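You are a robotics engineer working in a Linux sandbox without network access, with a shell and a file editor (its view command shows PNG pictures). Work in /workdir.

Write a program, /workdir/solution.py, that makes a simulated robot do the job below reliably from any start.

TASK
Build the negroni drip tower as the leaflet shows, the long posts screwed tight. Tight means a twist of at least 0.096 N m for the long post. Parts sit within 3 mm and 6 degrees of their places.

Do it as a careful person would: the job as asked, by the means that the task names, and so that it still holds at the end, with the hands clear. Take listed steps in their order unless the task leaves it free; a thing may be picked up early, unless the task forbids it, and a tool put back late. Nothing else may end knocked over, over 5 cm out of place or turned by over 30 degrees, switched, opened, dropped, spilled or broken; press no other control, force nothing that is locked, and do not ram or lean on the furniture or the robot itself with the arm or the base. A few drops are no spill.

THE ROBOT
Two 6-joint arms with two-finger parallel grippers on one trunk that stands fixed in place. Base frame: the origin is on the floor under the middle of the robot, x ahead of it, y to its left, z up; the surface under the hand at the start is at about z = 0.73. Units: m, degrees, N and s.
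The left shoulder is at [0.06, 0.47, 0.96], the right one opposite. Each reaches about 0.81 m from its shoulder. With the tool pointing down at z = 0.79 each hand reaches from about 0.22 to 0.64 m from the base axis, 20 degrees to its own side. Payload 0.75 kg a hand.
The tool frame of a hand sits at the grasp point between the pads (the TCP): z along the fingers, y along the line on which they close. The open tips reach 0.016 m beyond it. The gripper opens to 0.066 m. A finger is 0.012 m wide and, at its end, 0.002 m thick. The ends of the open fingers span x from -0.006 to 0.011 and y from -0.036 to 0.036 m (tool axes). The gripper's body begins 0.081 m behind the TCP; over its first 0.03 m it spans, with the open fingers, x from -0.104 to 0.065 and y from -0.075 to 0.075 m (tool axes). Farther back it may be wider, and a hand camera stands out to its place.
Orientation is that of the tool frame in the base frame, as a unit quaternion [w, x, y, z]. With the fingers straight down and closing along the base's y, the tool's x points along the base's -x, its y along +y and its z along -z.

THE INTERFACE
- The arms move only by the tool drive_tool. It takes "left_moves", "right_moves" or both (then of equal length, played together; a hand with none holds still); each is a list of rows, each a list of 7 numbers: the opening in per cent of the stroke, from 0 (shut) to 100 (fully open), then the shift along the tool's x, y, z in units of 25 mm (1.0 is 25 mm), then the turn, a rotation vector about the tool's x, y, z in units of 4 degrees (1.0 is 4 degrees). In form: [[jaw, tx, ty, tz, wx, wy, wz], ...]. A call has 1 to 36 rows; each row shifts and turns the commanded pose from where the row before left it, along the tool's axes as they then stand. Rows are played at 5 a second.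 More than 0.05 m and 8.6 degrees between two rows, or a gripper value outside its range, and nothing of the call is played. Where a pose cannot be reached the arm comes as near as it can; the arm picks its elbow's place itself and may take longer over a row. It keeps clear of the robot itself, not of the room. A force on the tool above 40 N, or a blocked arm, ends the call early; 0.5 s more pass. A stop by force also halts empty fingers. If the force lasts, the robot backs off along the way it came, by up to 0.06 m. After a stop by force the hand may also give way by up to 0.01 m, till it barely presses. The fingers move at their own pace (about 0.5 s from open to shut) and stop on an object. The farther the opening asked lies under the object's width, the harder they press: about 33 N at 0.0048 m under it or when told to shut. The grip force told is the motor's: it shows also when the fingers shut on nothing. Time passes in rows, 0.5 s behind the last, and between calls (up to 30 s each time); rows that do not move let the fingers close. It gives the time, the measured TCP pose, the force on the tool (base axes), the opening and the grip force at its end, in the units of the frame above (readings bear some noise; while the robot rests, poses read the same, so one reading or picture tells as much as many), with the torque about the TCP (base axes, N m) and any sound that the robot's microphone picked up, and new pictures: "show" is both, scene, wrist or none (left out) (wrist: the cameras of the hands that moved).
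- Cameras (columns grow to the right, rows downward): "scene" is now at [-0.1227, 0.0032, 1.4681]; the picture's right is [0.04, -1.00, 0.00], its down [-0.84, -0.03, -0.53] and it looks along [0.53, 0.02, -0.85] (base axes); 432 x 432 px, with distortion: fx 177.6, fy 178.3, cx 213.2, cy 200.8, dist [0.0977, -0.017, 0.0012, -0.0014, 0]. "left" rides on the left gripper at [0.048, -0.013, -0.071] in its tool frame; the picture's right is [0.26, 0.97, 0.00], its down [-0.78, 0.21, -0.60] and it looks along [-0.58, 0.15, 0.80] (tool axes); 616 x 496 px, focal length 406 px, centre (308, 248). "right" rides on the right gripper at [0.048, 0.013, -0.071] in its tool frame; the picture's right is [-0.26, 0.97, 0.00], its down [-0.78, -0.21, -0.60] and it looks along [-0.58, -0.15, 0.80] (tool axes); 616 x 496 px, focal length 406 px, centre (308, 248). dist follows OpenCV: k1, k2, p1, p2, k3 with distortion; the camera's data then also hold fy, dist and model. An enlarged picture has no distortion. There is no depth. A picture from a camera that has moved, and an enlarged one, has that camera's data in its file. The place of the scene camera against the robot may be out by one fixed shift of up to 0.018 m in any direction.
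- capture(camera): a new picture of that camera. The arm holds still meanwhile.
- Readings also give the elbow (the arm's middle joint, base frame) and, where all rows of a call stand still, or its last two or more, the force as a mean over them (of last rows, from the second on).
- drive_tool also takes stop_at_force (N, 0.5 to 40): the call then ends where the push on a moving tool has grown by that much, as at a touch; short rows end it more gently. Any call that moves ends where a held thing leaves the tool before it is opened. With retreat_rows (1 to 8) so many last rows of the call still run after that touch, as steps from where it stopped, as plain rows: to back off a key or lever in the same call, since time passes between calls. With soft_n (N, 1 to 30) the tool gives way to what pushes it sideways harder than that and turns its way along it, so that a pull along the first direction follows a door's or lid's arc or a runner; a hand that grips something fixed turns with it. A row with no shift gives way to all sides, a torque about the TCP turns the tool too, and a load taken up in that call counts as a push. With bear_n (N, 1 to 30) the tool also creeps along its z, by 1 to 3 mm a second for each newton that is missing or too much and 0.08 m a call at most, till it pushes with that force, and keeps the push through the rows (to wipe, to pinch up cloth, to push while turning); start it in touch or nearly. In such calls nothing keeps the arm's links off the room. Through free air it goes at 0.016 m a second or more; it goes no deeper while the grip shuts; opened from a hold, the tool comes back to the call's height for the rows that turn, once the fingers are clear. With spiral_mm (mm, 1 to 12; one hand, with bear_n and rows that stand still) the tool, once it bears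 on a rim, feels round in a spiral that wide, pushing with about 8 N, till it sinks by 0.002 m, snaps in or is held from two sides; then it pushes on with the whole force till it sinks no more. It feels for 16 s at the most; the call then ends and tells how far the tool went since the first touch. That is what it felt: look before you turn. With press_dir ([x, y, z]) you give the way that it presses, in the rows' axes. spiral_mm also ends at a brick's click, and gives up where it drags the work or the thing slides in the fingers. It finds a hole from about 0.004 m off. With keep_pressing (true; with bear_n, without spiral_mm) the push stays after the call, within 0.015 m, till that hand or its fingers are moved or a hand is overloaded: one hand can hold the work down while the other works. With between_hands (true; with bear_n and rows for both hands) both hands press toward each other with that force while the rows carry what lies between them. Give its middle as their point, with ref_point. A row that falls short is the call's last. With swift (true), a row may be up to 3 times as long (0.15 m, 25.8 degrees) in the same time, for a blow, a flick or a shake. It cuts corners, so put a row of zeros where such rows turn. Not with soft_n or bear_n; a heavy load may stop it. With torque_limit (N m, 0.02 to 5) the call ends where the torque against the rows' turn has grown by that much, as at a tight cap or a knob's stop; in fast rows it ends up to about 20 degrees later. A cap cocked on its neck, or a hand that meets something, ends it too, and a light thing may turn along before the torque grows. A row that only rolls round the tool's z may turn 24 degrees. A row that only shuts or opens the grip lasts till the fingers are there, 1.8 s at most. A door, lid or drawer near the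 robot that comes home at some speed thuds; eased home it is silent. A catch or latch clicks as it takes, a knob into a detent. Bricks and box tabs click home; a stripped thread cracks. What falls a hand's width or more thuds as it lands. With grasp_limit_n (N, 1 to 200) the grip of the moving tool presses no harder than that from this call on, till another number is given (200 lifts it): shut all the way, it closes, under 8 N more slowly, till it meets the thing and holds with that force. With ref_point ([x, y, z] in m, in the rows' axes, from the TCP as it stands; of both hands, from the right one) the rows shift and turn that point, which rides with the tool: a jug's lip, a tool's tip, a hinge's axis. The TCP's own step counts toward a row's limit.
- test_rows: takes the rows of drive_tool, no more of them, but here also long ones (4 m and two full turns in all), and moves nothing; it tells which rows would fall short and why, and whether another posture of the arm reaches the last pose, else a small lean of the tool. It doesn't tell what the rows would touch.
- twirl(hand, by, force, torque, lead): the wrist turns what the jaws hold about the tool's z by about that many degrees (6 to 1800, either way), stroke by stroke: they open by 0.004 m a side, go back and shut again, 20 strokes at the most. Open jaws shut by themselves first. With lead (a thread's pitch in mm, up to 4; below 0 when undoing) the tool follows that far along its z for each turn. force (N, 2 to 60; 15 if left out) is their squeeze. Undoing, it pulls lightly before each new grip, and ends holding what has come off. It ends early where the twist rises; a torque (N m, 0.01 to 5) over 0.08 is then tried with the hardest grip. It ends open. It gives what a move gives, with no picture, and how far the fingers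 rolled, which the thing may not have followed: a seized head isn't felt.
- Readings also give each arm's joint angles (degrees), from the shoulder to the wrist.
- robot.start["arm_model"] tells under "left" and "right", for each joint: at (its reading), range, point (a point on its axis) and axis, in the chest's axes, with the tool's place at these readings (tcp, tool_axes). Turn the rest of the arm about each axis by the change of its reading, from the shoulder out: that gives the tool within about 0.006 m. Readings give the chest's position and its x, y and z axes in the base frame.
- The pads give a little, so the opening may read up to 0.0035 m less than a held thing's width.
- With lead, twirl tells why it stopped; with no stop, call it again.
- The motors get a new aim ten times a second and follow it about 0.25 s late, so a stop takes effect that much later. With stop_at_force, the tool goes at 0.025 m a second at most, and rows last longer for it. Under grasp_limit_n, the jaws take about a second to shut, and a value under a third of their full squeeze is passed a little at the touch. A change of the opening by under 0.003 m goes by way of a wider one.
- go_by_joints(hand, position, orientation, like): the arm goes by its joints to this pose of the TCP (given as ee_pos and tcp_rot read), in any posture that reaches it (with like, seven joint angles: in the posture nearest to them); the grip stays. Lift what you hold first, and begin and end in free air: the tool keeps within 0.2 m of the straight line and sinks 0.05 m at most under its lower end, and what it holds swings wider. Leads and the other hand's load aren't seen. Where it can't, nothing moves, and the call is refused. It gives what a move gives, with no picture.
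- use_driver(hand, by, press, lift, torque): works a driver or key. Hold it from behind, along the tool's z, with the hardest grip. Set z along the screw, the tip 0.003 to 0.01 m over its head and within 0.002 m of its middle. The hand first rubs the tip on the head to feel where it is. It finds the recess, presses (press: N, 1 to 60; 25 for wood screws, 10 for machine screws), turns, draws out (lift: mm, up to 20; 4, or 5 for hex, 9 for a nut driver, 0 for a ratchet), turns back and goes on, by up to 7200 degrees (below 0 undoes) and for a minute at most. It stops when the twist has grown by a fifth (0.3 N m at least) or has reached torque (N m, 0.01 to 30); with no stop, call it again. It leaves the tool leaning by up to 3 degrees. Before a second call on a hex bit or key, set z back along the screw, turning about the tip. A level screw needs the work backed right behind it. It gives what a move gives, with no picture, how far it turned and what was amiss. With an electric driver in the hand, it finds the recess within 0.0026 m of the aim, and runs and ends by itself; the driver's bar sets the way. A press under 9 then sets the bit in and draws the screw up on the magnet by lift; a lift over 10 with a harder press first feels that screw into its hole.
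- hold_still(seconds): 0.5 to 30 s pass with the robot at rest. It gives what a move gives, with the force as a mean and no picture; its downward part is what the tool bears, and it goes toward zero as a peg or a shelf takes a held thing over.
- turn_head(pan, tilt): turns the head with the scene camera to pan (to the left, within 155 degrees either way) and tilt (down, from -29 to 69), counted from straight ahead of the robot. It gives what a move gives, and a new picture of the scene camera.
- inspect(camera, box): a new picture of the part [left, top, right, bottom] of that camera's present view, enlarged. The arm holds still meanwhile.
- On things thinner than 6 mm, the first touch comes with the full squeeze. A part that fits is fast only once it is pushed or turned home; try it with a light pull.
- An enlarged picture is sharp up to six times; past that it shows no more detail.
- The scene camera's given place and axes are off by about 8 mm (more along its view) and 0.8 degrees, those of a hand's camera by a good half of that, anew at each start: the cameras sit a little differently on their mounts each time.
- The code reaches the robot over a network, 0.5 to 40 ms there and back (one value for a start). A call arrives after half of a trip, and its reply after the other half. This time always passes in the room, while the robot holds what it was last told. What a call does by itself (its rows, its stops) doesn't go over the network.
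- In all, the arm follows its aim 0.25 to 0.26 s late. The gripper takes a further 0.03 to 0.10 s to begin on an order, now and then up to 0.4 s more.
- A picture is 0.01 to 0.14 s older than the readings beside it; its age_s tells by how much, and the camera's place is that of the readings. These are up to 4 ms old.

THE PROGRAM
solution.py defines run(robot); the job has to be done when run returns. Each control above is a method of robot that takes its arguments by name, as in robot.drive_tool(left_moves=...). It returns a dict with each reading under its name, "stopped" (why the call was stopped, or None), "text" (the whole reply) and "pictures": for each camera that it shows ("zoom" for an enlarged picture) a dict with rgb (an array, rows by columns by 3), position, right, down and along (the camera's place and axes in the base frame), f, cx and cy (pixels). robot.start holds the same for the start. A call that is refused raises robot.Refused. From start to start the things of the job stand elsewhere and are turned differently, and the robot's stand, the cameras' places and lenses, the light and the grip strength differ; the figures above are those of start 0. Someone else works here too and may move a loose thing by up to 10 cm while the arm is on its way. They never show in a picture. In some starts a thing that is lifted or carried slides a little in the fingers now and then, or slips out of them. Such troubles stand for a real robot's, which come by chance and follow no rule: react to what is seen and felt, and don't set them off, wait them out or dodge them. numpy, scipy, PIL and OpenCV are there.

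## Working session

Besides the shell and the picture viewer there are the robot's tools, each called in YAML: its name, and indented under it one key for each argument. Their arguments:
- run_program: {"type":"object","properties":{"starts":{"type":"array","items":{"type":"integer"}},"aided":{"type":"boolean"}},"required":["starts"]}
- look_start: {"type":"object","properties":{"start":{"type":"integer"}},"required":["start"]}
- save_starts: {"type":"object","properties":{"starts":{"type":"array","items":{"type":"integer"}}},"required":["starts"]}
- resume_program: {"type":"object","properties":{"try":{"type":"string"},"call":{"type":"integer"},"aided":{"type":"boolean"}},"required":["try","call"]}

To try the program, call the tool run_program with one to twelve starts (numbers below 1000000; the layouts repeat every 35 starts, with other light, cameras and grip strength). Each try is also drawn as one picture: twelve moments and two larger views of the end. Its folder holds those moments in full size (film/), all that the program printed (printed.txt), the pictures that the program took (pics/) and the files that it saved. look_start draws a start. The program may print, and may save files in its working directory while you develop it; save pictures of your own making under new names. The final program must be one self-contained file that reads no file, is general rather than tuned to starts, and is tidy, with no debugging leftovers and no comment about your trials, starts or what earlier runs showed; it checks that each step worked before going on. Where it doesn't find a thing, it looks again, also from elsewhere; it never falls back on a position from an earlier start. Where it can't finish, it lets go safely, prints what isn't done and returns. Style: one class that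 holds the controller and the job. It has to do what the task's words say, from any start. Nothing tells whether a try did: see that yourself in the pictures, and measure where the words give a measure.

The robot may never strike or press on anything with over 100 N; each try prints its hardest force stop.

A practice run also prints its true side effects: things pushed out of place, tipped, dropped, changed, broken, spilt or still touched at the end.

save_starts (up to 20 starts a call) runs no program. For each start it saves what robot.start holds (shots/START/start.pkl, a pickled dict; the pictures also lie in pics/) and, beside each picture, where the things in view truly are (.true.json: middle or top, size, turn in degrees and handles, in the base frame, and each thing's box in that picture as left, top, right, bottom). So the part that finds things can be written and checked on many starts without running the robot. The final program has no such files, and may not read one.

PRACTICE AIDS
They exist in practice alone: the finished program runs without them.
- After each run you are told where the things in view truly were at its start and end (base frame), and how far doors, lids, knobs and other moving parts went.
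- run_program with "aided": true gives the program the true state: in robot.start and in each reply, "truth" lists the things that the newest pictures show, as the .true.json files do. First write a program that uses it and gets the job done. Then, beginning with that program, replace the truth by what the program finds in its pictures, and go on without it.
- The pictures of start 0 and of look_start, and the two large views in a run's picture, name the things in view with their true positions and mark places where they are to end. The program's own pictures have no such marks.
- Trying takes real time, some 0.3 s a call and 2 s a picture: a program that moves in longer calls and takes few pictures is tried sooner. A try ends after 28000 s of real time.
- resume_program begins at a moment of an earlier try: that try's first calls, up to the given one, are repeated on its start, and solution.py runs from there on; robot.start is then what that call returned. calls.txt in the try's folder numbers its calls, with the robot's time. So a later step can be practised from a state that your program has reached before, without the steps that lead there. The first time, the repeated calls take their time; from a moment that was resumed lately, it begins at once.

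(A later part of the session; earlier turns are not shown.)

```bash
cd /workdir && cat src/a_geometry.py
```

```text
"""Builds the negroni drip tower.

Lengths are in millimetres and angles in radians unless a name says otherwise.
Poses are 4 x 4 matrices. One Kalman filter holds the errors of the arms and
cameras together with the poses of all things; it is fed by fitting the outlines
of the known shapes to the pictures.
"""
import itertools
from copy import copy
from types import SimpleNamespace as Record

import cv2
import numpy as np
from scipy.linalg import block_diag
from scipy.spatial import ConvexHull
from scipy.spatial.transform import Rotation

DEG = np.pi / 180
TABLE = 730.0
SIDE = {"left": -1, "right": 1}
OTHER = {"left": "right", "right": "left"}
UP = np.array([0.0, 0.0, 1.0])
WORKSPACE = np.array([*itertools.product((190, 820), (-690, 560), (TABLE, TABLE + 60)), (880, 0, TABLE + 280)])
EDGE, BRIGHT_LINE, DARK_LINE = range(3)
LINE_WIDTH, CLOSE_UP = 1.5, 2.3
BACK, LIFT, HOVER = 58.0, 36.0, 22.0
IN_HAND = [0.3 * DEG, 1.0 * DEG, 0.3 * DEG, 0.8, 0.25, 0.8]
SLID = [0.6 * DEG, 11 * DEG, 0.6 * DEG, 3.0, 0.3, 3.5]
JITTER = [0.06 * DEG] * 3 + [0.2] * 3
MODEL_ERROR = [0.1 * DEG] * 3 + [0.12] * 3


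# ---------------------------------------------------------------- geometry

def pose(rotation=np.eye(3), position=(0, 0, 0)):
    result = np.eye(4)
    result[:3, :3], result[:3, 3] = rotation, position
    return result


def shift(x=0.0, y=0.0, z=0.0):
    return pose(position=(x, y, z))


def turn(axis, angle):
    """A rotation about the x, y or z axis (0, 1, 2)."""
    i, j = (axis + 1) % 3, (axis + 2) % 3
    result = np.eye(4)
    result[i, i] = result[j, j] = np.cos(angle)
    result[j, i] = np.sin(angle)
    result[i, j] = -result[j, i]
    return result


def nudge(vector):
    """The pose given by a rotation vector and a shift."""
    return pose(cv2.Rodrigues(np.asarray(vector[:3], float))[0], vector[3:])


def inverse(frame):
    return pose(frame[:3, :3].T, -frame[:3, :3].T @ frame[:3, 3])


def apply(frame, points):
    return np.asarray(points) @ frame[:3, :3].T + frame[:3, 3]


def adjoint(frame):
    """Turns a small nudge in this frame's axes into a twist of the world."""
    rotation, (x, y, z) = frame[:3, :3], frame[:3, 3]
    result = np.zeros((6, 6))
    result[:3, :3] = result[3:, 3:] = rotation
    result[3:, :3] = np.array([[0, -z, y], [z, 0, -x], [-y, x, 0]]) @ rotation
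    return result


def rotation_between(a, b):
    """The rotation vector, in world axes, that takes pose a to pose b."""
    return Rotation.from_matrix(b[:3, :3] @ a[:3, :3].T).as_rotvec()


def between(a, b, part):
    step = Rotation.from_rotvec(rotation_between(a, b) * part).as_matrix()
    return pose(step @ a[:3, :3], a[:3, 3] + part * (b[:3, 3] - a[:3, 3]))


def norm(vectors):
    return np.linalg.norm(vectors, axis=-1)


def unit(vectors):
    return vectors / np.maximum(norm(vectors), 1e-9)[..., None]


def wrap(angle, period=2 * np.pi):
    return (angle + period / 2) % period - period / 2


def yaw_of(frame):
    return np.arctan2(frame[1, 0], frame[0, 0])


def tilt_of(frame):
    return np.arccos(np.clip(frame[2, 2], -1, 1))


def cloud(points):
    """Points with the ball that holds them."""
    centre = (points.min(0) + points.max(0)) / 2
    return Record(points=points, centre=centre, radius=norm(points - centre).max())


def hull(points):
    """A convex body: its corners, their ball and its bounding planes."""
    points = np.array(points, float)
    outside = ConvexHull(points)
    body = cloud(points[outside.vertices])
    body.planes = np.unique(outside.equations.round(4), axis=0)
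    return body


def surround(clouds):
    return Record(clouds=clouds, centres=np.array([c.centre for c in clouds]), radii=np.array([c.radius for c in clouds]))


def body_gaps(body, frame, around):
    """Distances from a convex body at this pose to the clouds near it; the first is the least."""
    near = norm(around.centres - apply(frame, body.centre)) < around.radii + body.radius + 60
    normals = body.planes[:, :3] @ frame[:3, :3].T
    limits = (body.planes[:, 3] - normals @ frame[:3, 3])[:, None]
    return sorted((normals @ around.clouds[n].points.T + limits).max(0).min() for n in np.flatnonzero(near)) or [99.0]


def cuboid(xs, ys, zs):
    return hull(list(itertools.product(xs, ys, zs)))


# ---------------------------------------------------------------- the arms

REACH = 199.7
JOINT_LOW = np.array([-100, -95, 24, -115, 14, -168]) * DEG
JOINT_HIGH = np.array([100, 64, 165, 115, 120, 168]) * DEG
PARKED = np.array([-5, -21, 114, 0, 87, 0]) * DEG
LEVERS = np.array([520, 520, 400, 150, 210, 100])
OPEN = 66.0
PAD_X, PAD_TIP = 3.5, 16.0
FINGERS = [hull([(x, side * y, z) for z, xs, ys in ((16, (-2, 9), (0, 2)), (-35, (-10.5, 23), (0, 19)),
                                                    (-81, (-17, 30), (0, 38))) for x in xs for y in ys])
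           for side in (-1, 1)]
HAND = [cuboid((-30, 32), (-75, 75), (-114, -81)), cuboid((-104, -30), (-25, 25), (-140, -81)),
        cuboid((32, 65), (-28, 28), (-100, -69)), cuboid((-32, 32), (-38, 38), (-215, -114))]
FOREARM = cuboid((-32, 32), (-42, 42), (-25, 325))
UPPER_ARM = cuboid((-35, 90), (-50, 50), (0, 335))
PLATE_FRONT, PLATE_TOP = 180.0, 835.0
PLATE = cuboid((-100, PLATE_FRONT), (-600, 600), (790, PLATE_TOP))
CAMERA_ON_HAND = {hand: turn(2, side * 14.85 * DEG) @ shift(49.7, 0, -71) @ turn(1, -36.64 * DEG) @ turn(2, np.pi / 2)
                  for hand, side in SIDE.items()}


def links(hand, q):
    """The frames behind each of the six joints; the last is the tool's."""
    side = SIDE[hand]
    steps = (shift(60, -470 * side, 960) @ turn(2, side * q[0]), turn(1, q[1]), shift(60, 0, 300) @ turn(1, q[2]),
             shift(z=300) @ turn(2, side * q[3]), turn(1, q[4]), shift(z=REACH) @ turn(2, side * q[5]))
    return list(itertools.accumulate(steps, np.matmul))


def joints_for(hand, tool):
    """Joint angles, elbow up, that come as near to this tool pose as the arm's length allows."""
    side = SIDE[hand]
    wrist = tool[:3, 3] - REACH * tool[:3, 2] - (60, -470 * side, 960)
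    upper, lower, crank = np.hypot(60, 300), 300.0, np.arctan2(60, 300)
    bend = np.arccos(np.clip((wrist @ wrist - upper ** 2 - lower ** 2) / (2 * upper * lower), -1, 1))
    bearing = np.arctan2(wrist[1], wrist[0])
    line = np.arctan2(np.hypot(wrist[0], wrist[1]), wrist[2])
    shoulder = line - np.arctan2(lower * np.sin(bend), upper + lower * np.cos(bend)) - crank
    rest = (turn(2, bearing) @ turn(1, shoulder + bend + crank)).T @ tool
    return np.array([side * bearing, shoulder, bend + crank, side * np.arctan2(rest[1, 2], rest[0, 2]),
                     np.arccos(np.clip(rest[2, 2], -1, 1)), side * np.arctan2(rest[2, 1], -rest[2, 0])])


def joint_lag(q):
    """How far each joint comes to rest from its command after moving down (first row) or up."""
    reach = 306 * np.sin(q[1] + 0.2) + 300 * np.sin(q[1] + q[2]) + 50 * np.sin(q[1] + q[2] + q[4])
    return np.array([[0.12, 0.0043 * reach - 0.15, 0.95, 0.24, 0.3, 0.08],
                     [-0.13, 0.0006 * reach - 0.03, 0.03, -0.2, -0.24, -0.1]]) * DEG


def joint_room(q):
    """How far the nearest joint is from the end of its usable range."""
    return min((q - JOINT_LOW).min(), (JOINT_HIGH - q).min())


# ---------------------------------------------------------------- shapes

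GRID = 0.25


def turned(profile, creases=(), bands=(), rims=(), frame=np.eye(4)):
    """A solid of revolution with its visible circles (radius, height).

    Glass has painted bands, and rims that show from afar as dark lines on the near side or all round.
    """
    profile = np.array(profile, float)
    radius, height = profile.max(0)
    section = np.vstack([profile, profile[::-1] * (-1, 1)])
    filled = np.zeros((int((height + 16) / GRID), int((radius + 16) / GRID)), np.uint8)
    cv2.fillPoly(filled, [np.round((section + 8) / GRID).astype(np.int32)], 1)
    field = (cv2.distanceTransform(1 - filled, cv2.DIST_L2, 3) - cv2.distanceTransform(filled, cv2.DIST_L2, 3)) * GRID
    return Record(round=True, profile=profile, creases=creases, bands=bands, rims=rims, field=field, frame=frame)


def board(length, width, height, holes=(), frame=np.eye(4)):
    """A box lying along x, with holes (x, radius, chamfer) along its middle line."""
    return Record(round=False, size=np.array([length, width, height], float), holes=holes, bands=(), frame=frame)


def ring(radius, height, step, x=0.0):
    angles = np.linspace(0, 2 * np.pi, max(10, int(2 * np.pi * radius / step)), endpoint=False)
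    cos, sin = np.cos(angles), np.sin(angles)
    return np.c_[x + radius * cos, radius * sin, 0 * cos + height], np.c_[-sin, cos, 0 * cos]


def stroke(start, end, step):
    start, end = np.array(start, float), np.array(end, float)
    count = max(1, int(norm(end - start) / step))
    parts = (np.arange(count)[:, None] + 0.5) / count
    return start + parts * (end - start), np.tile(unit(end - start), (count, 1))


def turned_edges(piece, eye, step, close):
    """Yields points, tangents and the look of the piece's edges, as seen from the eye."""
    profile, glass = piece.profile, bool(piece.bands)
    normals = unit(np.diff(profile, axis=0)[:, ::-1] * (1, -1))
    distance, bearing = np.hypot(eye[0], eye[1]), np.arctan2(eye[1], eye[0])

    def facing(normal, points):
        outward = unit(points * (1, 1, 0))
        return ((normal[0] * outward + normal[1] * UP) * unit(eye - points)).sum(1)

    def near_side(radius, height, whole=False):
        points, tangents = ring(radius, height, step)
        near = (facing((1, 0), points) > 0) | whole
        return points[near], tangents[near]

    for radius, height in piece.bands:
        for depth in (0, 2) if close else (0.5,):
            yield *near_side(radius, height - depth), EDGE if close else BRIGHT_LINE
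    if glass and not close:
        for rim in piece.rims:
            yield *near_side(*rim), DARK_LINE
        return
    for radius, height in piece.creases:
        yield *ring(radius, height, step), EDGE
    for k, ((r0, z0), (r1, z1), normal) in enumerate(zip(profile, profile[1:], normals)):
        if r0 > 0 and not glass and (r0, z0) not in piece.creases:
            points, tangents = ring(r0, z0, step)
            outline = facing(normals[k - 1], points) * facing(normal, points) < 0
            yield points[outline], tangents[outline], EDGE
        if normal[0] > 0.3 and z1 - z0 > 2.5 and not (glass and z1 < 25):
            cosine = (r0 - normal[1] / normal[0] * (eye[2] - z0)) / max(distance, 1e-6)
            for angle in bearing + np.arccos(cosine) * np.array([-1, 1]) if abs(cosine) < 1 else ():
                cos, sin = np.cos(angle), np.sin(angle)
                yield *stroke((r0 * cos, r0 * sin, z0), (r1 * cos, r1 * sin, z1), step * (1.5 if glass else 0.7)), EDGE


def board_edges(piece, eye, step, close):
    length, width, height = piece.size
    corners = np.array([(1, 1), (-1, 1), (-1, -1), (1, -1)]) * (length / 2, width / 2)
    seen = [eye[1] > width / 2, eye[0] < -length / 2, eye[1] < -width / 2, eye[0] > length / 2]
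    for k in range(4):
        a, b = corners[k], corners[(k + 1) % 4]
        yield *stroke((*a, height), (*b, height), step), EDGE
        if seen[k]:
            yield *stroke((*a, 0), (*b, 0), 2 * step), EDGE
        if seen[k] != seen[k - 1]:
            yield *stroke((*a, 0), (*a, height), step), EDGE
    for x, radius, chamfer in piece.holes if eye[2] > height else ():
        yield *ring(radius + chamfer, height, step * (1.6 if radius > 15 else 0.5 if close else 0.7), x), EDGE


def distance_to(piece, points):
    """Signed distance from points (in the piece's frame) to the piece; only small values are exact."""
    if piece.round:
        rows, columns = piece.field.shape
        row = np.clip((points[..., 2] + 8) / GRID + 0.5, 0, rows - 1).astype(int)
        column = np.minimum((np.hypot(points[..., 0], points[..., 1]) + 8) / GRID + 0.5, columns - 1).astype(int)
        return piece.field[row, column]
    result = (np.abs(points - (0, 0, piece.size[2] / 2)) - piece.size / 2).max(-1)
    for x, radius, _ in piece.holes:
        result = np.maximum(result, radius - np.hypot(points[..., 0] - x, points[..., 1]))
    return result


def skin(piece, step=5.0):
    """Points spread over the piece's outside."""
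    if piece.round:
        top = int(piece.profile[:, 1].argmax()) + 2
        outer = piece.profile[:top]
        levels = [a + t * (b - a) for a, b in zip(outer, outer[1:])
                  for t in np.linspace(0, 1, int(norm(b - a) / step) + 1, endpoint=False)] + [outer[-1]]
        points = np.vstack([ring(radius, height, step)[0] for radius, height in levels])
    else:
        spacing = step * (1.4 if piece.size.max() < 260 else 3)
        axes = [np.linspace(0, 1, int(size / spacing) + 2) for size in piece.size]
        grid = np.array(list(itertools.product(*axes)))
        points = (grid[((grid == 0) | (grid == 1)).any(1)] - (0.5, 0.5, 0)) * piece.size
    return apply(piece.frame, points)


def shape(material, *pieces, grip=None):
    """A thing's shape. Grip is (width, lowest height for the fingertips, top of the gripped band)."""
    result, first = cloud(np.vstack([skin(piece) for piece in pieces])), pieces[0]
    result.pieces, result.grip, result.height = pieces, grip, result.points[:, 2].max()
    result.material, result.round, result.glass = material, first.round, material == "glass"
    local = apply(inverse(first.frame), result.points)
    face = result.points if first.round else result.points[(local[:, 2] > first.size[2] - 0.1)
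                                                           & (distance_to(first, local - UP) < 0)]
    result.inside = (face + 0.15 * (face.mean(0) - face))[np.random.default_rng(0).permutation(len(face))[:60]]
    result.body = hull(np.vstack([ring(1.05 * r, z, 99)[0] for r, z in first.profile]) if first.round else result.points)
    return result


def leanings(profile):
    """The tilts at which a turned thing can lie: those of the long edges of its section's hull."""
    section = np.vstack([profile, profile * (-1, 1)])
    corners = section[ConvexHull(section).vertices]
    edges = np.roll(corners, -1, axis=0) - corners
    return sorted(np.arctan2(dz, dr) for dr, dz in edges if dz >= 0 and np.hypot(dr, dz) > 12 and (dz > 0 or dr < 0))


def resting(form, tilt, yaw):
    """The pose of a thing that rests on the plane z = 0 with its middle over the origin."""
    frame = turn(2, yaw) @ turn(1, tilt)
    return shift(*-apply(frame, form.centre)[:2], -apply(frame, form.points)[:, 2].min()) @ frame


# Ranges of brightness and of the two colour differences, counted from those of the table.
MATERIALS = {
    "table": [((-1.2, -0.14, -0.14), (0.5, 0.12, 0.12))],
    "paper": [((0.05, 0.2, -0.1), (1.2, 0.45, 0.14))],
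    "china": [((0.35, 0.2, -0.12), (1.5, 0.42, 0.12))],
    "steel": [((-0.4, 0.25, -0.1), (0.4, 0.52, 0.17)), ((-0.5, 0.7, 0.35), (0.4, 1.6, 1.3))],
    "pale wood": [((-0.05, 0.55, 0.38), (0.7, 0.76, 0.7))],
    "dark wood": [((-1.3, 0.68, 0.25), (-0.08, 1.02, 0.7))],
    "brass": [((-1.3, 0.2, 0.65), (0.2, 0.75, 1.7)), ((-1.6, 0.75, 1.0), (0.0, 1.4, 1.9))],
    "copper": [((-1.8, 0.9, 0.55), (-0.3, 2.4, 1.2))],
}

SPAN = 66.0
SHAPES = {
    "base": shape("dark wood", board(200, 120, 26, [(-SPAN, 4.2, 0.6), (0, 28, 0.5), (SPAN, 4.2, 0.6)])),
    "dark shelf": shape("dark wood", board(168, 54, 10, [(-SPAN, 5.5, 0.7), (0, 18, 0.7), (SPAN, 5.5, 0.7)]),
                        grip=(54, -3, 10)),
    "pale shelf": shape("pale wood", board(168, 54, 10, [(-SPAN, 5.5, 0.7), (0, 7, 0.7), (SPAN, 5.5, 0.7)]),
                        grip=(54, -3, 10)),
    "long post": shape("dark wood", turned(
        [(0, 0), (4, 0), (4, 12), (10.3, 12), (10.3, 124), (5, 124), (5, 147.5), (3, 150), (0, 150)],
        [(10.3, 12), (10.3, 124), (3, 150)]), grip=(20.6, 88, 124)),
    "short post": shape("dark wood", turned(
        [(0, 16), (5, 16), (5, 0), (10.3, 0), (10.3, 76), (5, 76), (5, 95.5), (3, 98), (0, 98)],
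        [(10.3, 0), (10.3, 17), (10.3, 76), (3, 98)]), grip=(20.6, 24, 60)),
    "finial": shape("brass", turned(
        [(0, 13), (5, 13), (5, 0), (9, 0), (9, 19.5), (6.7, 24), (3, 26), (0, 26)], [(9, 0)]), grip=(18, 4, 19.5)),
    "funnel": shape("copper", turned(
        [(0, 0), (8, 0), (8, 16), (15.5, 16), (15.5, 31.5), (15, 32), (12.5, 32), (12.5, 20), (5, 18), (5, 5), (0, 5)],
        [(15.5, 31.5), (12.5, 32), (5, 18)]), grip=(31, 18, 31.5)),
    "basket": shape("steel", turned(
        [(0, 0), (20, 0), (20, 27), (23.7, 27), (23.7, 36.5), (23.2, 37), (17.5, 37), (16, 35.5), (16, 28), (0, 28)],
        [(23.7, 36.5), (17.5, 37)]), grip=(47.4, 29.5, 36.5)),
    "spreader": shape("china", turned(
        [(0, 0), (15.5, 0), (15.5, 6), (23.5, 6), (23.5, 14), (22.5, 15), (0, 15)], [(23.5, 14)]), grip=(47, 8, 14)),
    "valve": shape("brass", turned(
        [(0, 0), (6.5, 0), (6.5, 20), (14.7, 20), (14.7, 42.3), (14, 43), (12.5, 43), (10.5, 41), (10.5, 30), (0, 30)],
        [(14.7, 42.3), (10.5, 41)]), turned(
        [(0, 0), (2, 0), (2, 7), (4.3, 7), (4.3, 10.3), (0, 10.3)], [(4.3, 10.3)],
        frame=shift(14.5, 0, 24) @ turn(1, np.pi / 2)), grip=(29.4, 30, 42)),
    "lid": shape("dark wood", turned(
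        [(0, 0), (23.5, 0), (23.5, 6), (27.7, 6), (27.7, 11), (26.7, 12), (7, 12), (7, 24.5), (5.5, 26), (0, 26)],
        [(27.7, 11), (7, 12), (7, 24.5)]), grip=(14, 14.5, 24.5)),
    "flask": shape("glass", turned(
        [(0, 0), (27, 0), (27, 40), (24, 48), (12, 56), (12, 66), (9, 66), (0, 60)], [(12, 66), (9.5, 66)],
        [(27.2, 17.6), (27.2, 27.6), (27.2, 37.6)], [(10.5, 66, True)]), grip=(54, 16, 40)),
    "chamber": shape("glass", turned(
        [(0, 0), (17.5, 0), (17.5, 21), (24, 21), (24, 57), (21, 57), (21, 22), (0, 22)], [(24, 57), (21, 57)],
        [(24.2, 34.5), (24.2, 46.5)], [(22.5, 57, True), (23.5, 23), (17, 23, True)]), grip=(48, 33, 57)),
    "reservoir": shape("glass", turned(
        [(0, 0), (10, 0), (10, 13), (27, 24), (27, 61), (24, 61), (24, 25), (0, 15)], [(27, 61), (24, 61)],
        [(27.2, 34.5), (27.2, 43.5), (27.2, 52.5)], [(25.5, 61, True), (26.5, 25)]), grip=(54, 34, 61)),
    "rack": shape("pale wood", board(230, 60, 22)),
    "long block": shape("pale wood", board(240, 70, 28, [(-85, 8.5, 0), (-10, 18, 0), (75, 10.5, 0)])),
    "small block": shape("pale wood", board(60, 60, 28, [(0, 8, 0)])),
    "shelf rest": shape("pale wood", *(board(14, 168, 14, frame=shift(x)) for x in (-40, 40)), board(66, 14, 8)),
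    "leaflet": shape("paper", board(424, 300, 4, frame=turn(0, 60 * DEG) @ shift(y=150))),
}

# The leaflet's steps: part, its place on the base (x, z), and how deep it goes in.
STEPS = [("long post 1", -SPAN, 20, 6), ("long post 2", SPAN, 20, 6), ("flask", 0, 20, 6), ("funnel", 0, 70, 16),
         ("dark shelf", 0, 138, 26), ("chamber", 0, 127, 21), ("basket", 0, 157, 27), ("spreader", 0, 188, 6),
         ("short post 1", -SPAN, 148, 16), ("short post 2", SPAN, 148, 16), ("pale shelf", 0, 224, 22),
         ("finial 1", -SPAN, 234, 12), ("finial 2", SPAN, 234, 12), ("valve", 0, 214, 20), ("reservoir", 0, 244, 13),
         ("lid", 0, 299, 6)]
SCREWED_HOME, RAIL = 14.0, 14.0
SHELVES = ("dark shelf", "pale shelf")
RACKED = {"long post 1": (-90, 10), "long post 2": (-30, 10), "short post 1": (30, 22), "short post 2": (90, 22)}
FIXTURES = ("leaflet", "rack", "shelf rest", "long block", "small block")
```

```bash
cd /workdir && cat src/b_sight.py
```

```text
# ---------------------------------------------------------------- pictures

def project(view, camera, points):
    local = (points - camera[:3, 3]) @ camera[:3, :3]
    return local[..., :2] / np.maximum(local[..., 2:], 1.0) * view.f + view.centre


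def colours(rgb):
    """Logarithmic brightness, two colour differences and the blue channel, lightly smoothed."""
    log = cv2.GaussianBlur(np.log(rgb.astype(np.float32) + 12), (0, 0), 0.8)
    red, green, blue = cv2.split(log)
    return cv2.merge([(red + green + blue) / 3, 1.8 * (red - green), 1.2 * ((red + green) / 2 - blue), blue])


def sample(image, pixels, mode=cv2.INTER_LINEAR):
    pixels = pixels.astype(np.float32)
    return cv2.remap(image, pixels[..., 0], pixels[..., 1], mode, borderMode=cv2.BORDER_REPLICATE)


def edge_maps(image, scale, looks):
    """For each look and each of eight directions, how clearly such an edge or line crosses each pixel."""
    dx, dy = (cv2.Sobel(image[..., :3], cv2.CV_32F, *order, scale=0.25) for order in ((1, 0), (0, 1)))
    xx, xy, yy = (dx * dx).sum(2), (dx * dy).sum(2), (dy * dy).sum(2)
    blue, reach = cv2.GaussianBlur(image[..., 3], (0, 0), 0.5), LINE_WIDTH * scale / 2 + 1.6
    maps = []
    for look in range(looks):
        planes = []
        for angle in np.arange(8) * np.pi / 8:
            cos, sin = np.cos(angle), np.sin(angle)
            if look == EDGE:
                planes.append(np.sqrt(np.maximum(xx * cos * cos + 2 * xy * cos * sin + yy * sin * sin, 0)))
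            else:
                line = blue if look == BRIGHT_LINE else -blue
                sides = [cv2.warpAffine(line, np.float32([[1, 0, way * cos], [0, 1, way * sin]]), line.shape[::-1],
                                        borderMode=cv2.BORDER_REPLICATE) for way in (-reach, reach)]
                planes.append(line - np.maximum(*sides))
        maps += [np.maximum(planes[k] - 0.7 * np.maximum(planes[k - 4], 0), 0) for k in range(8)]
    return [(m * m / (m * m + 0.07 ** 2)).astype(np.float32) for m in maps]


def spread(maps, radius):
    """The maps widened by a radius in pixels, less their local mean so that clutter does not score."""
    result = []
    for plane in maps:
        if radius >= 2:
            plane = cv2.dilate(cv2.blur(plane, (2, 2)), np.ones((int(radius) + 1,) * 2, np.uint8))
        size = int(6 * radius + 7) | 1
        result.append(cv2.GaussianBlur(plane, (0, 0), 0.6 * radius) - 0.8 * cv2.blur(plane, (size, size)))
    return np.array(result)


def map_index(normals, looks):
    return np.round(np.arctan2(normals[:, 1], normals[:, 0]) / (np.pi / 8)).astype(int) % 8 + 8 * looks


def find_edges(image, pixels, normals, looks, scale, window):
    """For each outline point: the offset along its normal of the likeliest edge, and that edge's strength."""
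    flank = int(round(LINE_WIDTH * min(scale, CLOSE_UP) + 3.2))
    offsets = np.arange(-2 * window - flank, 2 * window + flank + 1) / 2
    along = normals[:, ::-1] * (1, -1)
    line = pixels[:, None] + offsets[:, None] * normals[:, None]
    profile = sum(sample(image, line + way * along[:, None]) for way in (-1.4, 0, 1.4)) / 3
    slope = norm(profile[:, flank + 2:2 - flank, :3] - profile[:, flank - 2:-2 - flank, :3])
    blue = cv2.GaussianBlur(profile[..., 3], (7, 1), 1.0) * np.where(looks == DARK_LINE, -1, 1)[:, None]
    ridge = blue[:, flank:-flank] - np.maximum(blue[:, :-2 * flank], blue[:, 2 * flank:])
    noise = np.percentile(slope, 25, axis=1, keepdims=True)
    strength = np.where(looks[:, None] == EDGE, slope, ridge) - np.minimum(noise, 1.5 * np.median(noise)) + 0.012
    offsets = offsets[flank:-flank]
    peaks = (strength[:, 1:-1] >= strength[:, :-2]) & (strength[:, 1:-1] >= strength[:, 2:])
    merit = peaks * np.minimum(strength[:, 1:-1], 0.25) * np.exp(-(offsets[1:-1] / window) ** 2)
    row, best = np.arange(len(pixels)), merit.argmax(1) + 1
    before, top, after = (strength[row, best + k] for k in (-1, 0, 1))
    fine = np.clip(0.5 * (before - after) / np.minimum(before - 2 * top + after, -1e-6), -1, 1)
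    return offsets[best] + fine / 2, top * peaks[row, best - 1]


def behind(body, eye, points, margin):
    """Whether the sight lines from the eye to the points (in the body's frame) pass through the convex body."""
    start = body.planes[:, :3] @ eye + body.planes[:, 3] - margin
    rate = (points - eye) @ body.planes[:, :3].T
    crossing = -start / np.where(np.abs(rate) < 1e-9, 1e-9, rate)
    enter = np.where(rate < 0, crossing, 0).max(1)
    leave = np.where(rate >= 0, crossing, 1).min(1)
    return enter < leave


def material_maps(image):
    """For each material, how well each pixel's colour suits it."""
    pixels = image[::4, ::4, :3].reshape(-1, 3)
    pixels = pixels[pixels[:, 0] > np.percentile(pixels[:, 0], 90) - 1.0]
    greenest = np.median(pixels[pixels[:, 1] <= np.percentile(pixels[:, 1], 15)], axis=0)
    colour = image[..., :3] - np.median(pixels[norm((pixels - greenest)[:, 1:]) < 0.12], axis=0)
    maps = {name: np.max([np.clip(1 - np.maximum(np.float32(low) - colour, colour - np.float32(high)).max(2) / 0.08, 0, 1)
                          for low, high in ranges], axis=0) for name, ranges in MATERIALS.items()}
    blue = image[..., 3]
    lines = blue - cv2.morphologyEx(blue, cv2.MORPH_OPEN, np.ones((5, 5), np.uint8))
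    colourless = (colour[..., 1] < 0.55) & (colour[..., 2] < 0.35)
    maps["glass"] = cv2.dilate(np.clip(lines / 0.05 - 1, 0, 1) * colourless, np.ones((5, 5), np.uint8))
    return maps


class Failure(Exception):
    """A step could not be done."""


class Missing(Failure):
    """A thing is not where it was thought to be."""


class TowerBuilder:
    """Holds the estimate of the world, the arm controller and the job."""

    def __init__(self, robot):
        self.robot = robot
        self.random = np.random.default_rng(0)
        self.mean, self.covariance = np.zeros(0), np.zeros((0, 0))
        self.things, self.arms = {}, {}
        self.scene = Record(mount=self.new_state([1.0 * DEG] * 3 + [11.0] * 3), given=np.eye(4))
        for hand in SIDE:
            self.arms[hand] = Record(
                offsets=self.new_state(np.array([1.0, 0.6, 0.8, 2.5, 2.5, 2.0]) * DEG), stand=self.new_state([7.0] * 3),
                mount=self.new_state([0.45 * DEG] * 3 + [3.5] * 3), jitter=self.new_state(JITTER),
                exact=False, held=None, jaw=OPEN, bias=np.zeros((2, 6)), way=np.zeros(6, int))
        for name in ("base", *FIXTURES, *(step[0] for step in STEPS)):
            kind = name.rstrip(" 12")
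            self.things[name] = Record(kind=kind, shape=SHAPES[kind], index=self.new_state(np.zeros(6)),
                                       frame=np.eye(4), parent=None, lost=True, handled=False)
        self.table_outline = None
        self.take(robot.start)
        for arm in self.arms.values():
            arm.command = arm.read

    # ------------------------------------------------------------ the estimate

    def new_state(self, deviations):
        """Adds unknowns to the filter and gives their indices."""
        index = np.arange(len(self.mean), len(self.mean) + len(deviations))
        self.mean = np.pad(self.mean, (0, len(index)))
        self.covariance = np.pad(self.covariance, (0, len(index)))
        self.forget(index, deviations)
        return index

    def forget(self, index, deviations):
        self.mean[index] = self.covariance[index, :] = self.covariance[:, index] = 0
        self.covariance[index, index] = np.square(deviations)

    def fade(self, index, deviations, kept):
        """Keeps only a part of what is known of these unknowns."""
        self.mean[index] *= kept
        self.covariance[index, :] *= kept
        self.covariance[:, index] *= kept
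        self.covariance[index, index] += (1 - kept ** 2) * np.square(deviations)

    def put(self, name, frame, deviations, parent=None, pivot=None):
        """Starts a thing afresh at a pose within its parent: the world (None), a hand or another thing.

        The deviations are turns about the pivot and shifts, both in the parent's axes.
        """
        thing = self.things[name]
        thing.frame, thing.parent, thing.lost = frame, parent, False
        self.forget(thing.index, np.zeros(6))
        self.doubt(name, deviations, pivot)

    def doubt(self, name, deviations, pivot=None):
        """Adds to the uncertainty of a thing's pose."""
        thing = self.things[name]
        pivot = apply(thing.frame, thing.shape.centre) if pivot is None else pivot
        ways = adjoint(inverse(thing.frame) @ shift(*pivot)) * deviations
        self.covariance[np.ix_(thing.index, thing.index)] += ways @ ways.T

    def saved(self):
        return self.mean.copy(), self.covariance.copy(), {name: copy(thing) for name, thing in self.things.items()}

    def restore(self, state):
        self.mean, self.covariance = state[0].copy(), state[1].copy()
        self.things = {name: copy(thing) for name, thing in state[2].items()}

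    def locate(self, name):
        """The true pose of a hand's tool or of a thing, and how it twists with the unknowns."""
        change = np.zeros((6, len(self.mean)))
        if name is None:
            return np.eye(4), change
        if name in SIDE:
            return self.locate_tool(name, self.arms[name].q)
        thing = self.things[name]
        parent, change = self.locate(thing.parent)
        change[:, thing.index] = adjoint(parent @ thing.frame)
        return parent @ thing.frame @ nudge(self.mean[thing.index]), change

    def locate_tool(self, hand, q):
        arm, side = self.arms[hand], SIDE[hand]
        frames = [shift(*self.mean[arm.stand]) @ frame for frame in links(hand, q + self.mean[arm.offsets])]
        change = np.zeros((6, len(self.mean)))
        for index, frame, axis in zip(arm.offsets, frames, (2, 1, 1, 2, 1, 2)):
            change[:, index] = adjoint(frame)[:, axis] * (side if axis == 2 else 1)
        change[3:, arm.stand] = np.eye(3)
        change[:, arm.jitter] = adjoint(frames[-1])
        return frames[-1] @ nudge(self.mean[arm.jitter]), change

    def where(self, name):
        return self.locate(name)[0]

    def locate_camera(self, camera, q=None):
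        if camera == "scene":
            nominal, change, index = self.scene.given, self.locate(None)[1], self.scene.mount
        else:
            tool, change = self.locate_tool(camera, self.arms[camera].q if q is None else q)
            nominal, index = tool @ CAMERA_ON_HAND[camera], self.arms[camera].mount
        change[:, index] = adjoint(nominal)
        return nominal @ nudge(self.mean[index]), change

    def take(self, reply):
        """Takes over the readings of a reply, and gives views of its pictures."""
        for hand, arm in self.arms.items():
            if hand + "_ee_pos" in reply:
                rotation = Rotation.from_quat(np.roll(reply[hand + "_tcp_rot"], -1)).as_matrix()
                arm.read = pose(rotation, 1000 * np.array(reply[hand + "_ee_pos"]))
                arm.q = joints_for(hand, arm.read)
                arm.gap, arm.squeeze = 1000 * reply[hand + "_finger_gap"], reply[hand + "_finger_force"]
                arm.force, arm.torque = np.array(reply[hand + "_force"]), np.array(reply[hand + "_torque"])
        return {camera: self.view_of(camera, picture) for camera, picture in reply.get("pictures", {}).items()
                if camera != "zoom"}

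    def view_of(self, camera, picture):
        axes = Rotation.from_matrix(np.array([picture[key] for key in ("right", "down", "along")]).T).as_matrix()
        if camera == "scene":
            self.scene.given = pose(axes, 1000 * np.array(picture["position"]))
        else:
            arm = self.arms[camera]
            arm.read = pose(axes @ CAMERA_ON_HAND[camera][:3, :3].T, arm.read[:3, 3])
            arm.q = joints_for(camera, arm.read)
        return Record(camera=camera, rgb=picture["rgb"], image=colours(picture["rgb"]), f=picture["f"],
                      centre=np.array([picture["cx"], picture["cy"]]) - 0.5)

    # ------------------------------------------------------------ fitting shapes to pictures

    def bodies(self, hand, q=None, gap=None):
        """The convex bodies of an arm with their frames: fingers, hand, forearm, upper arm."""
        arm = self.arms[hand]
        q, gap = arm.q if q is None else q, arm.gap if gap is None else gap
        stand = shift(*self.mean[arm.stand])
        frames = [stand @ frame for frame in links(hand, q + self.mean[arm.offsets])]
        tool = frames[-1]
        return ([(finger, tool @ shift(y=side * gap / 2)) for finger, side in zip(FINGERS, (-1, 1))]
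                + [(body, tool) for body in HAND] + [(FOREARM, frames[3] @ shift(z=-300)), (UPPER_ARM, frames[1])])

    def hidden(self, view, eye, points, name):
        """Which points of a thing lie behind the thing itself, and which behind the robot or another thing."""
        by_itself, by_others = np.zeros(len(points), bool), behind(PLATE, eye, points, 3.0)
        for hand in SIDE:
            own = hand == view.camera
            for body, frame in self.bodies(hand)[:2 if own else None]:
                back = inverse(frame)
                by_others |= behind(body, apply(back, eye), apply(back, points), 1.0 if own else 3.0)
        rays = unit(eye - points)
        for other, thing in self.things.items():
            if thing.shape.glass or thing.lost and other != name:
                continue
            frame, result = self.where(other), by_itself if other == name else by_others
            offset = apply(frame, thing.shape.centre) - points
            nearest = (offset * rays).sum(1)
            radius = thing.shape.radius + 1
            close = ~result & (nearest > -radius) & (norm(offset - nearest[:, None] * rays) < radius)
            if close.any():
                first = np.maximum(nearest[close] - radius, 0.9 if other == name else 3.0)
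                depths = first[:, None] + np.linspace(0, 1, 56) ** 1.3 * (nearest[close] + radius - first)[:, None]
                probes = points[close, None] + depths[..., None] * rays[close, None]
                for piece in thing.shape.pieces:
                    inside = distance_to(piece, apply(inverse(frame @ piece.frame), probes)).min(1)
                    result[close] |= inside < (-0.4 if other == name else 0.4)
        return by_itself, by_others

    def in_view(self, view, name):
        shape = self.things[name].shape
        camera = self.locate_camera(view.camera)[0]
        local = apply(inverse(camera) @ self.where(name), shape.points[::7])
        pixels = project(view, np.eye(4), local)
        return ((pixels > 0) & (pixels < view.image.shape[1::-1]) & (local[:, 2:] > 20)).all(1).sum() > 2

    def outline(self, view, name, occlusion=True):
        """Points on the visible edges of a thing, in its own frame, with their tangents."""
        thing, camera = self.things[name], self.locate_camera(view.camera)[0]
        frame, eye = self.where(name), camera[:3, 3]
        scale = view.f / norm(apply(frame, thing.shape.centre) - eye)
        step = max(3.0 / scale, thing.shape.radius / 28, 1.2)
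        parts = []
        for piece in thing.shape.pieces:
            edges = turned_edges if piece.round else board_edges
            for points, tangents, look in edges(piece, apply(inverse(frame @ piece.frame), eye), step, scale > CLOSE_UP):
                parts.append(np.c_[apply(piece.frame, points), tangents @ piece.frame[:3, :3].T,
                                   np.full(len(points), look)])
        parts, share = np.vstack(parts), 1.0
        if occlusion:
            world = apply(frame, parts[:, :3])
            pixels = project(view, camera, world)
            keep = (pixels > 3).all(1) & (pixels < np.array(view.image.shape[1::-1]) - 4).all(1)
            by_itself, by_others = self.hidden(view, eye, world, name)
            keep &= ((world - eye) @ camera[:3, 2] > 20) & ~by_itself & ~by_others
            parts, share = parts[keep], keep.sum() / max((~by_itself).sum(), 1)
        return Record(name=name, points=parts[:, :3], tangents=parts[:, 3:6], looks=parts[:, 6].astype(int),
                      scale=scale, share=share)

    def trace(self, view, outline):
        """An outline's pixels and normals, their motion with a nudge of the thing, and that nudge's unknowns."""
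        camera, camera_change = self.locate_camera(view.camera)
        frame, change = self.locate(outline.name)
        relative = inverse(camera) @ frame
        local = apply(relative, outline.points)
        lens = np.zeros((len(local), 2, 3))
        lens[:, 0, 0] = lens[:, 1, 1] = 1
        lens[:, :, 2] = -local[:, :2] / local[:, 2:]
        lens = lens * (view.f / local[:, 2])[:, None, None] @ relative[:3, :3]
        tangents = unit(np.einsum("nij,nj->ni", lens, outline.tangents))
        arms = outline.points - self.things[outline.name].shape.centre
        motion = np.concatenate([np.cross(arms[:, None], lens), lens], axis=2)
        centre = frame @ shift(*self.things[outline.name].shape.centre)
        return Record(pixels=local[:, :2] / local[:, 2:] * view.f + view.centre, normals=tangents[:, ::-1] * (1, -1),
                      motion=motion, change=adjoint(inverse(centre)) @ (change - camera_change))

    def search(self, view, outlines, most):
        """Moves the estimate, within its uncertainty and so many pixels, to where the outlines best meet the picture's edges."""
        traces = [self.trace(view, outline) for outline in outlines]
        change = np.vstack([trace.change for trace in traces])
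        variances, ways = np.linalg.eigh(change @ self.covariance @ change.T)
        ways = ways[:, variances > 1e-12] / np.sqrt(variances[variances > 1e-12])
        states = self.covariance @ change.T @ ways
        stride = 1 + sum(len(outline.points) for outline in outlines) // 400
        moves = np.vstack([trace.motion @ (trace.change @ states) for trace in traces])[::stride]
        pixels = np.vstack([trace.pixels for trace in traces])[::stride]
        planes = np.concatenate([map_index(trace.normals, outline.looks)
                                 for trace, outline in zip(traces, outlines)])[::stride]
        _, sizes, axes = np.linalg.svd(moves.reshape(-1, moves.shape[2]) / np.sqrt(len(moves)), full_matrices=False)
        if sizes[0] < 0.7:
            return
        axes, sizes = axes[sizes > 0.3], sizes[sizes > 0.3]
        axes, sizes = axes * np.minimum(most / sizes, 1)[:, None], np.minimum(sizes, most)
        moves, states = (moves @ axes.T).astype(np.float32), states @ axes.T
        margin = 3.5 * norm(sizes) + 20
        low = np.maximum(pixels.min(0) - margin, 0).astype(int)
        high = np.minimum(pixels.max(0) + margin, view.image.shape[1::-1]).astype(int)
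        maps = edge_maps(view.image[low[1]:high[1], low[0]:high[0]], min(outlines[0].scale, CLOSE_UP), planes.max() // 8 + 1)
        radius = 2.0 ** np.clip(np.round(np.log2(sizes[0] / 5)), 0, 3)
        guesses = self.random.normal(size=(int(np.clip(400 * sizes[0], 1000, 9000)), len(sizes))) * 1.25
        guesses[0] = 0
        while radius >= 1:
            field = np.pad(spread(maps, radius), ((0, 0), (1, 1), (1, 1)))
            for reach in (1.0, 0.6, 0.35):
                at = (pixels - low + 1.5).astype(np.float32) + np.tensordot(guesses.astype(np.float32), moves, (1, 2))
                at = np.clip(at, 0, high - low + 1).astype(np.int32)
                scores = field[planes, at[..., 1], at[..., 0]].mean(1) - 0.003 * (guesses ** 2).sum(1)
                best = guesses[np.argsort(-scores)[:int(20 * radius)]]
                steps = self.random.normal(size=(900, len(sizes))) * np.minimum(reach * radius * 1.3 / sizes, 0.7)
                guesses = np.vstack([best, best[self.random.integers(len(best), size=900)] + steps])
            radius /= 2
        self.mean = self.mean + states @ best[0]

    def refine(self, view, outlines, prior, window):
        """One step of the filter from the edges near the outlines. Gives the covariance and each one's support."""
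        changes, weights, pulls, support = [], [], [], {}
        for outline in outlines:
            trace = self.trace(view, outline)
            offsets, strength = find_edges(view.image, trace.pixels, trace.normals, outline.looks,
                                           outline.scale, window + int(outline.scale / 3))
            tolerance = max(0.3 * window, 0.25 * outline.scale)
            weight = np.clip((strength - 0.025) / 0.05, 0, 1) / (1 + (offsets / tolerance) ** 2) ** 2
            support[outline.name] = np.mean((strength > 0.04) & (np.abs(offsets) < max(1.1, 0.45 * outline.scale)))
            weight *= min(1.0, 80 / len(weight)) / max(0.6, 0.2 * outline.scale) ** 2
            rows = np.einsum("ni,nij->nj", trace.normals, trace.motion)
            information = rows.T @ (rows * weight[:, None])
            floor = np.linalg.inv(np.eye(6) + information @ np.diag(np.square(MODEL_ERROR)))
            changes.append(trace.change)
            weights.append(floor @ information)
            pulls.append(floor @ rows.T @ (weight * offsets))
        change, weight = np.vstack(changes), block_diag(*weights)
        gain = self.covariance @ change.T @ np.linalg.inv(np.eye(len(change))
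                                                          + weight @ change @ self.covariance @ change.T)
        self.mean = prior + gain @ (np.concatenate(pulls) + weight @ change @ (self.mean - prior))
        covariance = self.covariance - gain @ weight @ change @ self.covariance
        return (covariance + covariance.T) / 2, support

    def observe(self, view, names, least=0.42, most=99.0):
        """Fits things to a view together. Gives their support: None where too little of them can be seen."""
        prior = self.mean.copy()

        def outlines_of(names):
            outlines = (self.outline(view, name) for name in names if self.in_view(view, name))
            return [outline for outline in outlines if len(outline.points) >= 22]

        outlines = outlines_of(names)
        result = dict.fromkeys(names)
        if outlines:
            self.search(view, outlines, most)
            outlines = outlines_of(names)
        while outlines:
            for window in (3, 3, 2, 2):
                covariance, support = self.refine(view, outlines, prior, window)
            result.update(support)
            if min(support.values()) >= least:
                self.covariance = covariance
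                return result
            outlines = [outline for outline in outlines if support[outline.name] >= least]
        self.mean = prior
        return result
```

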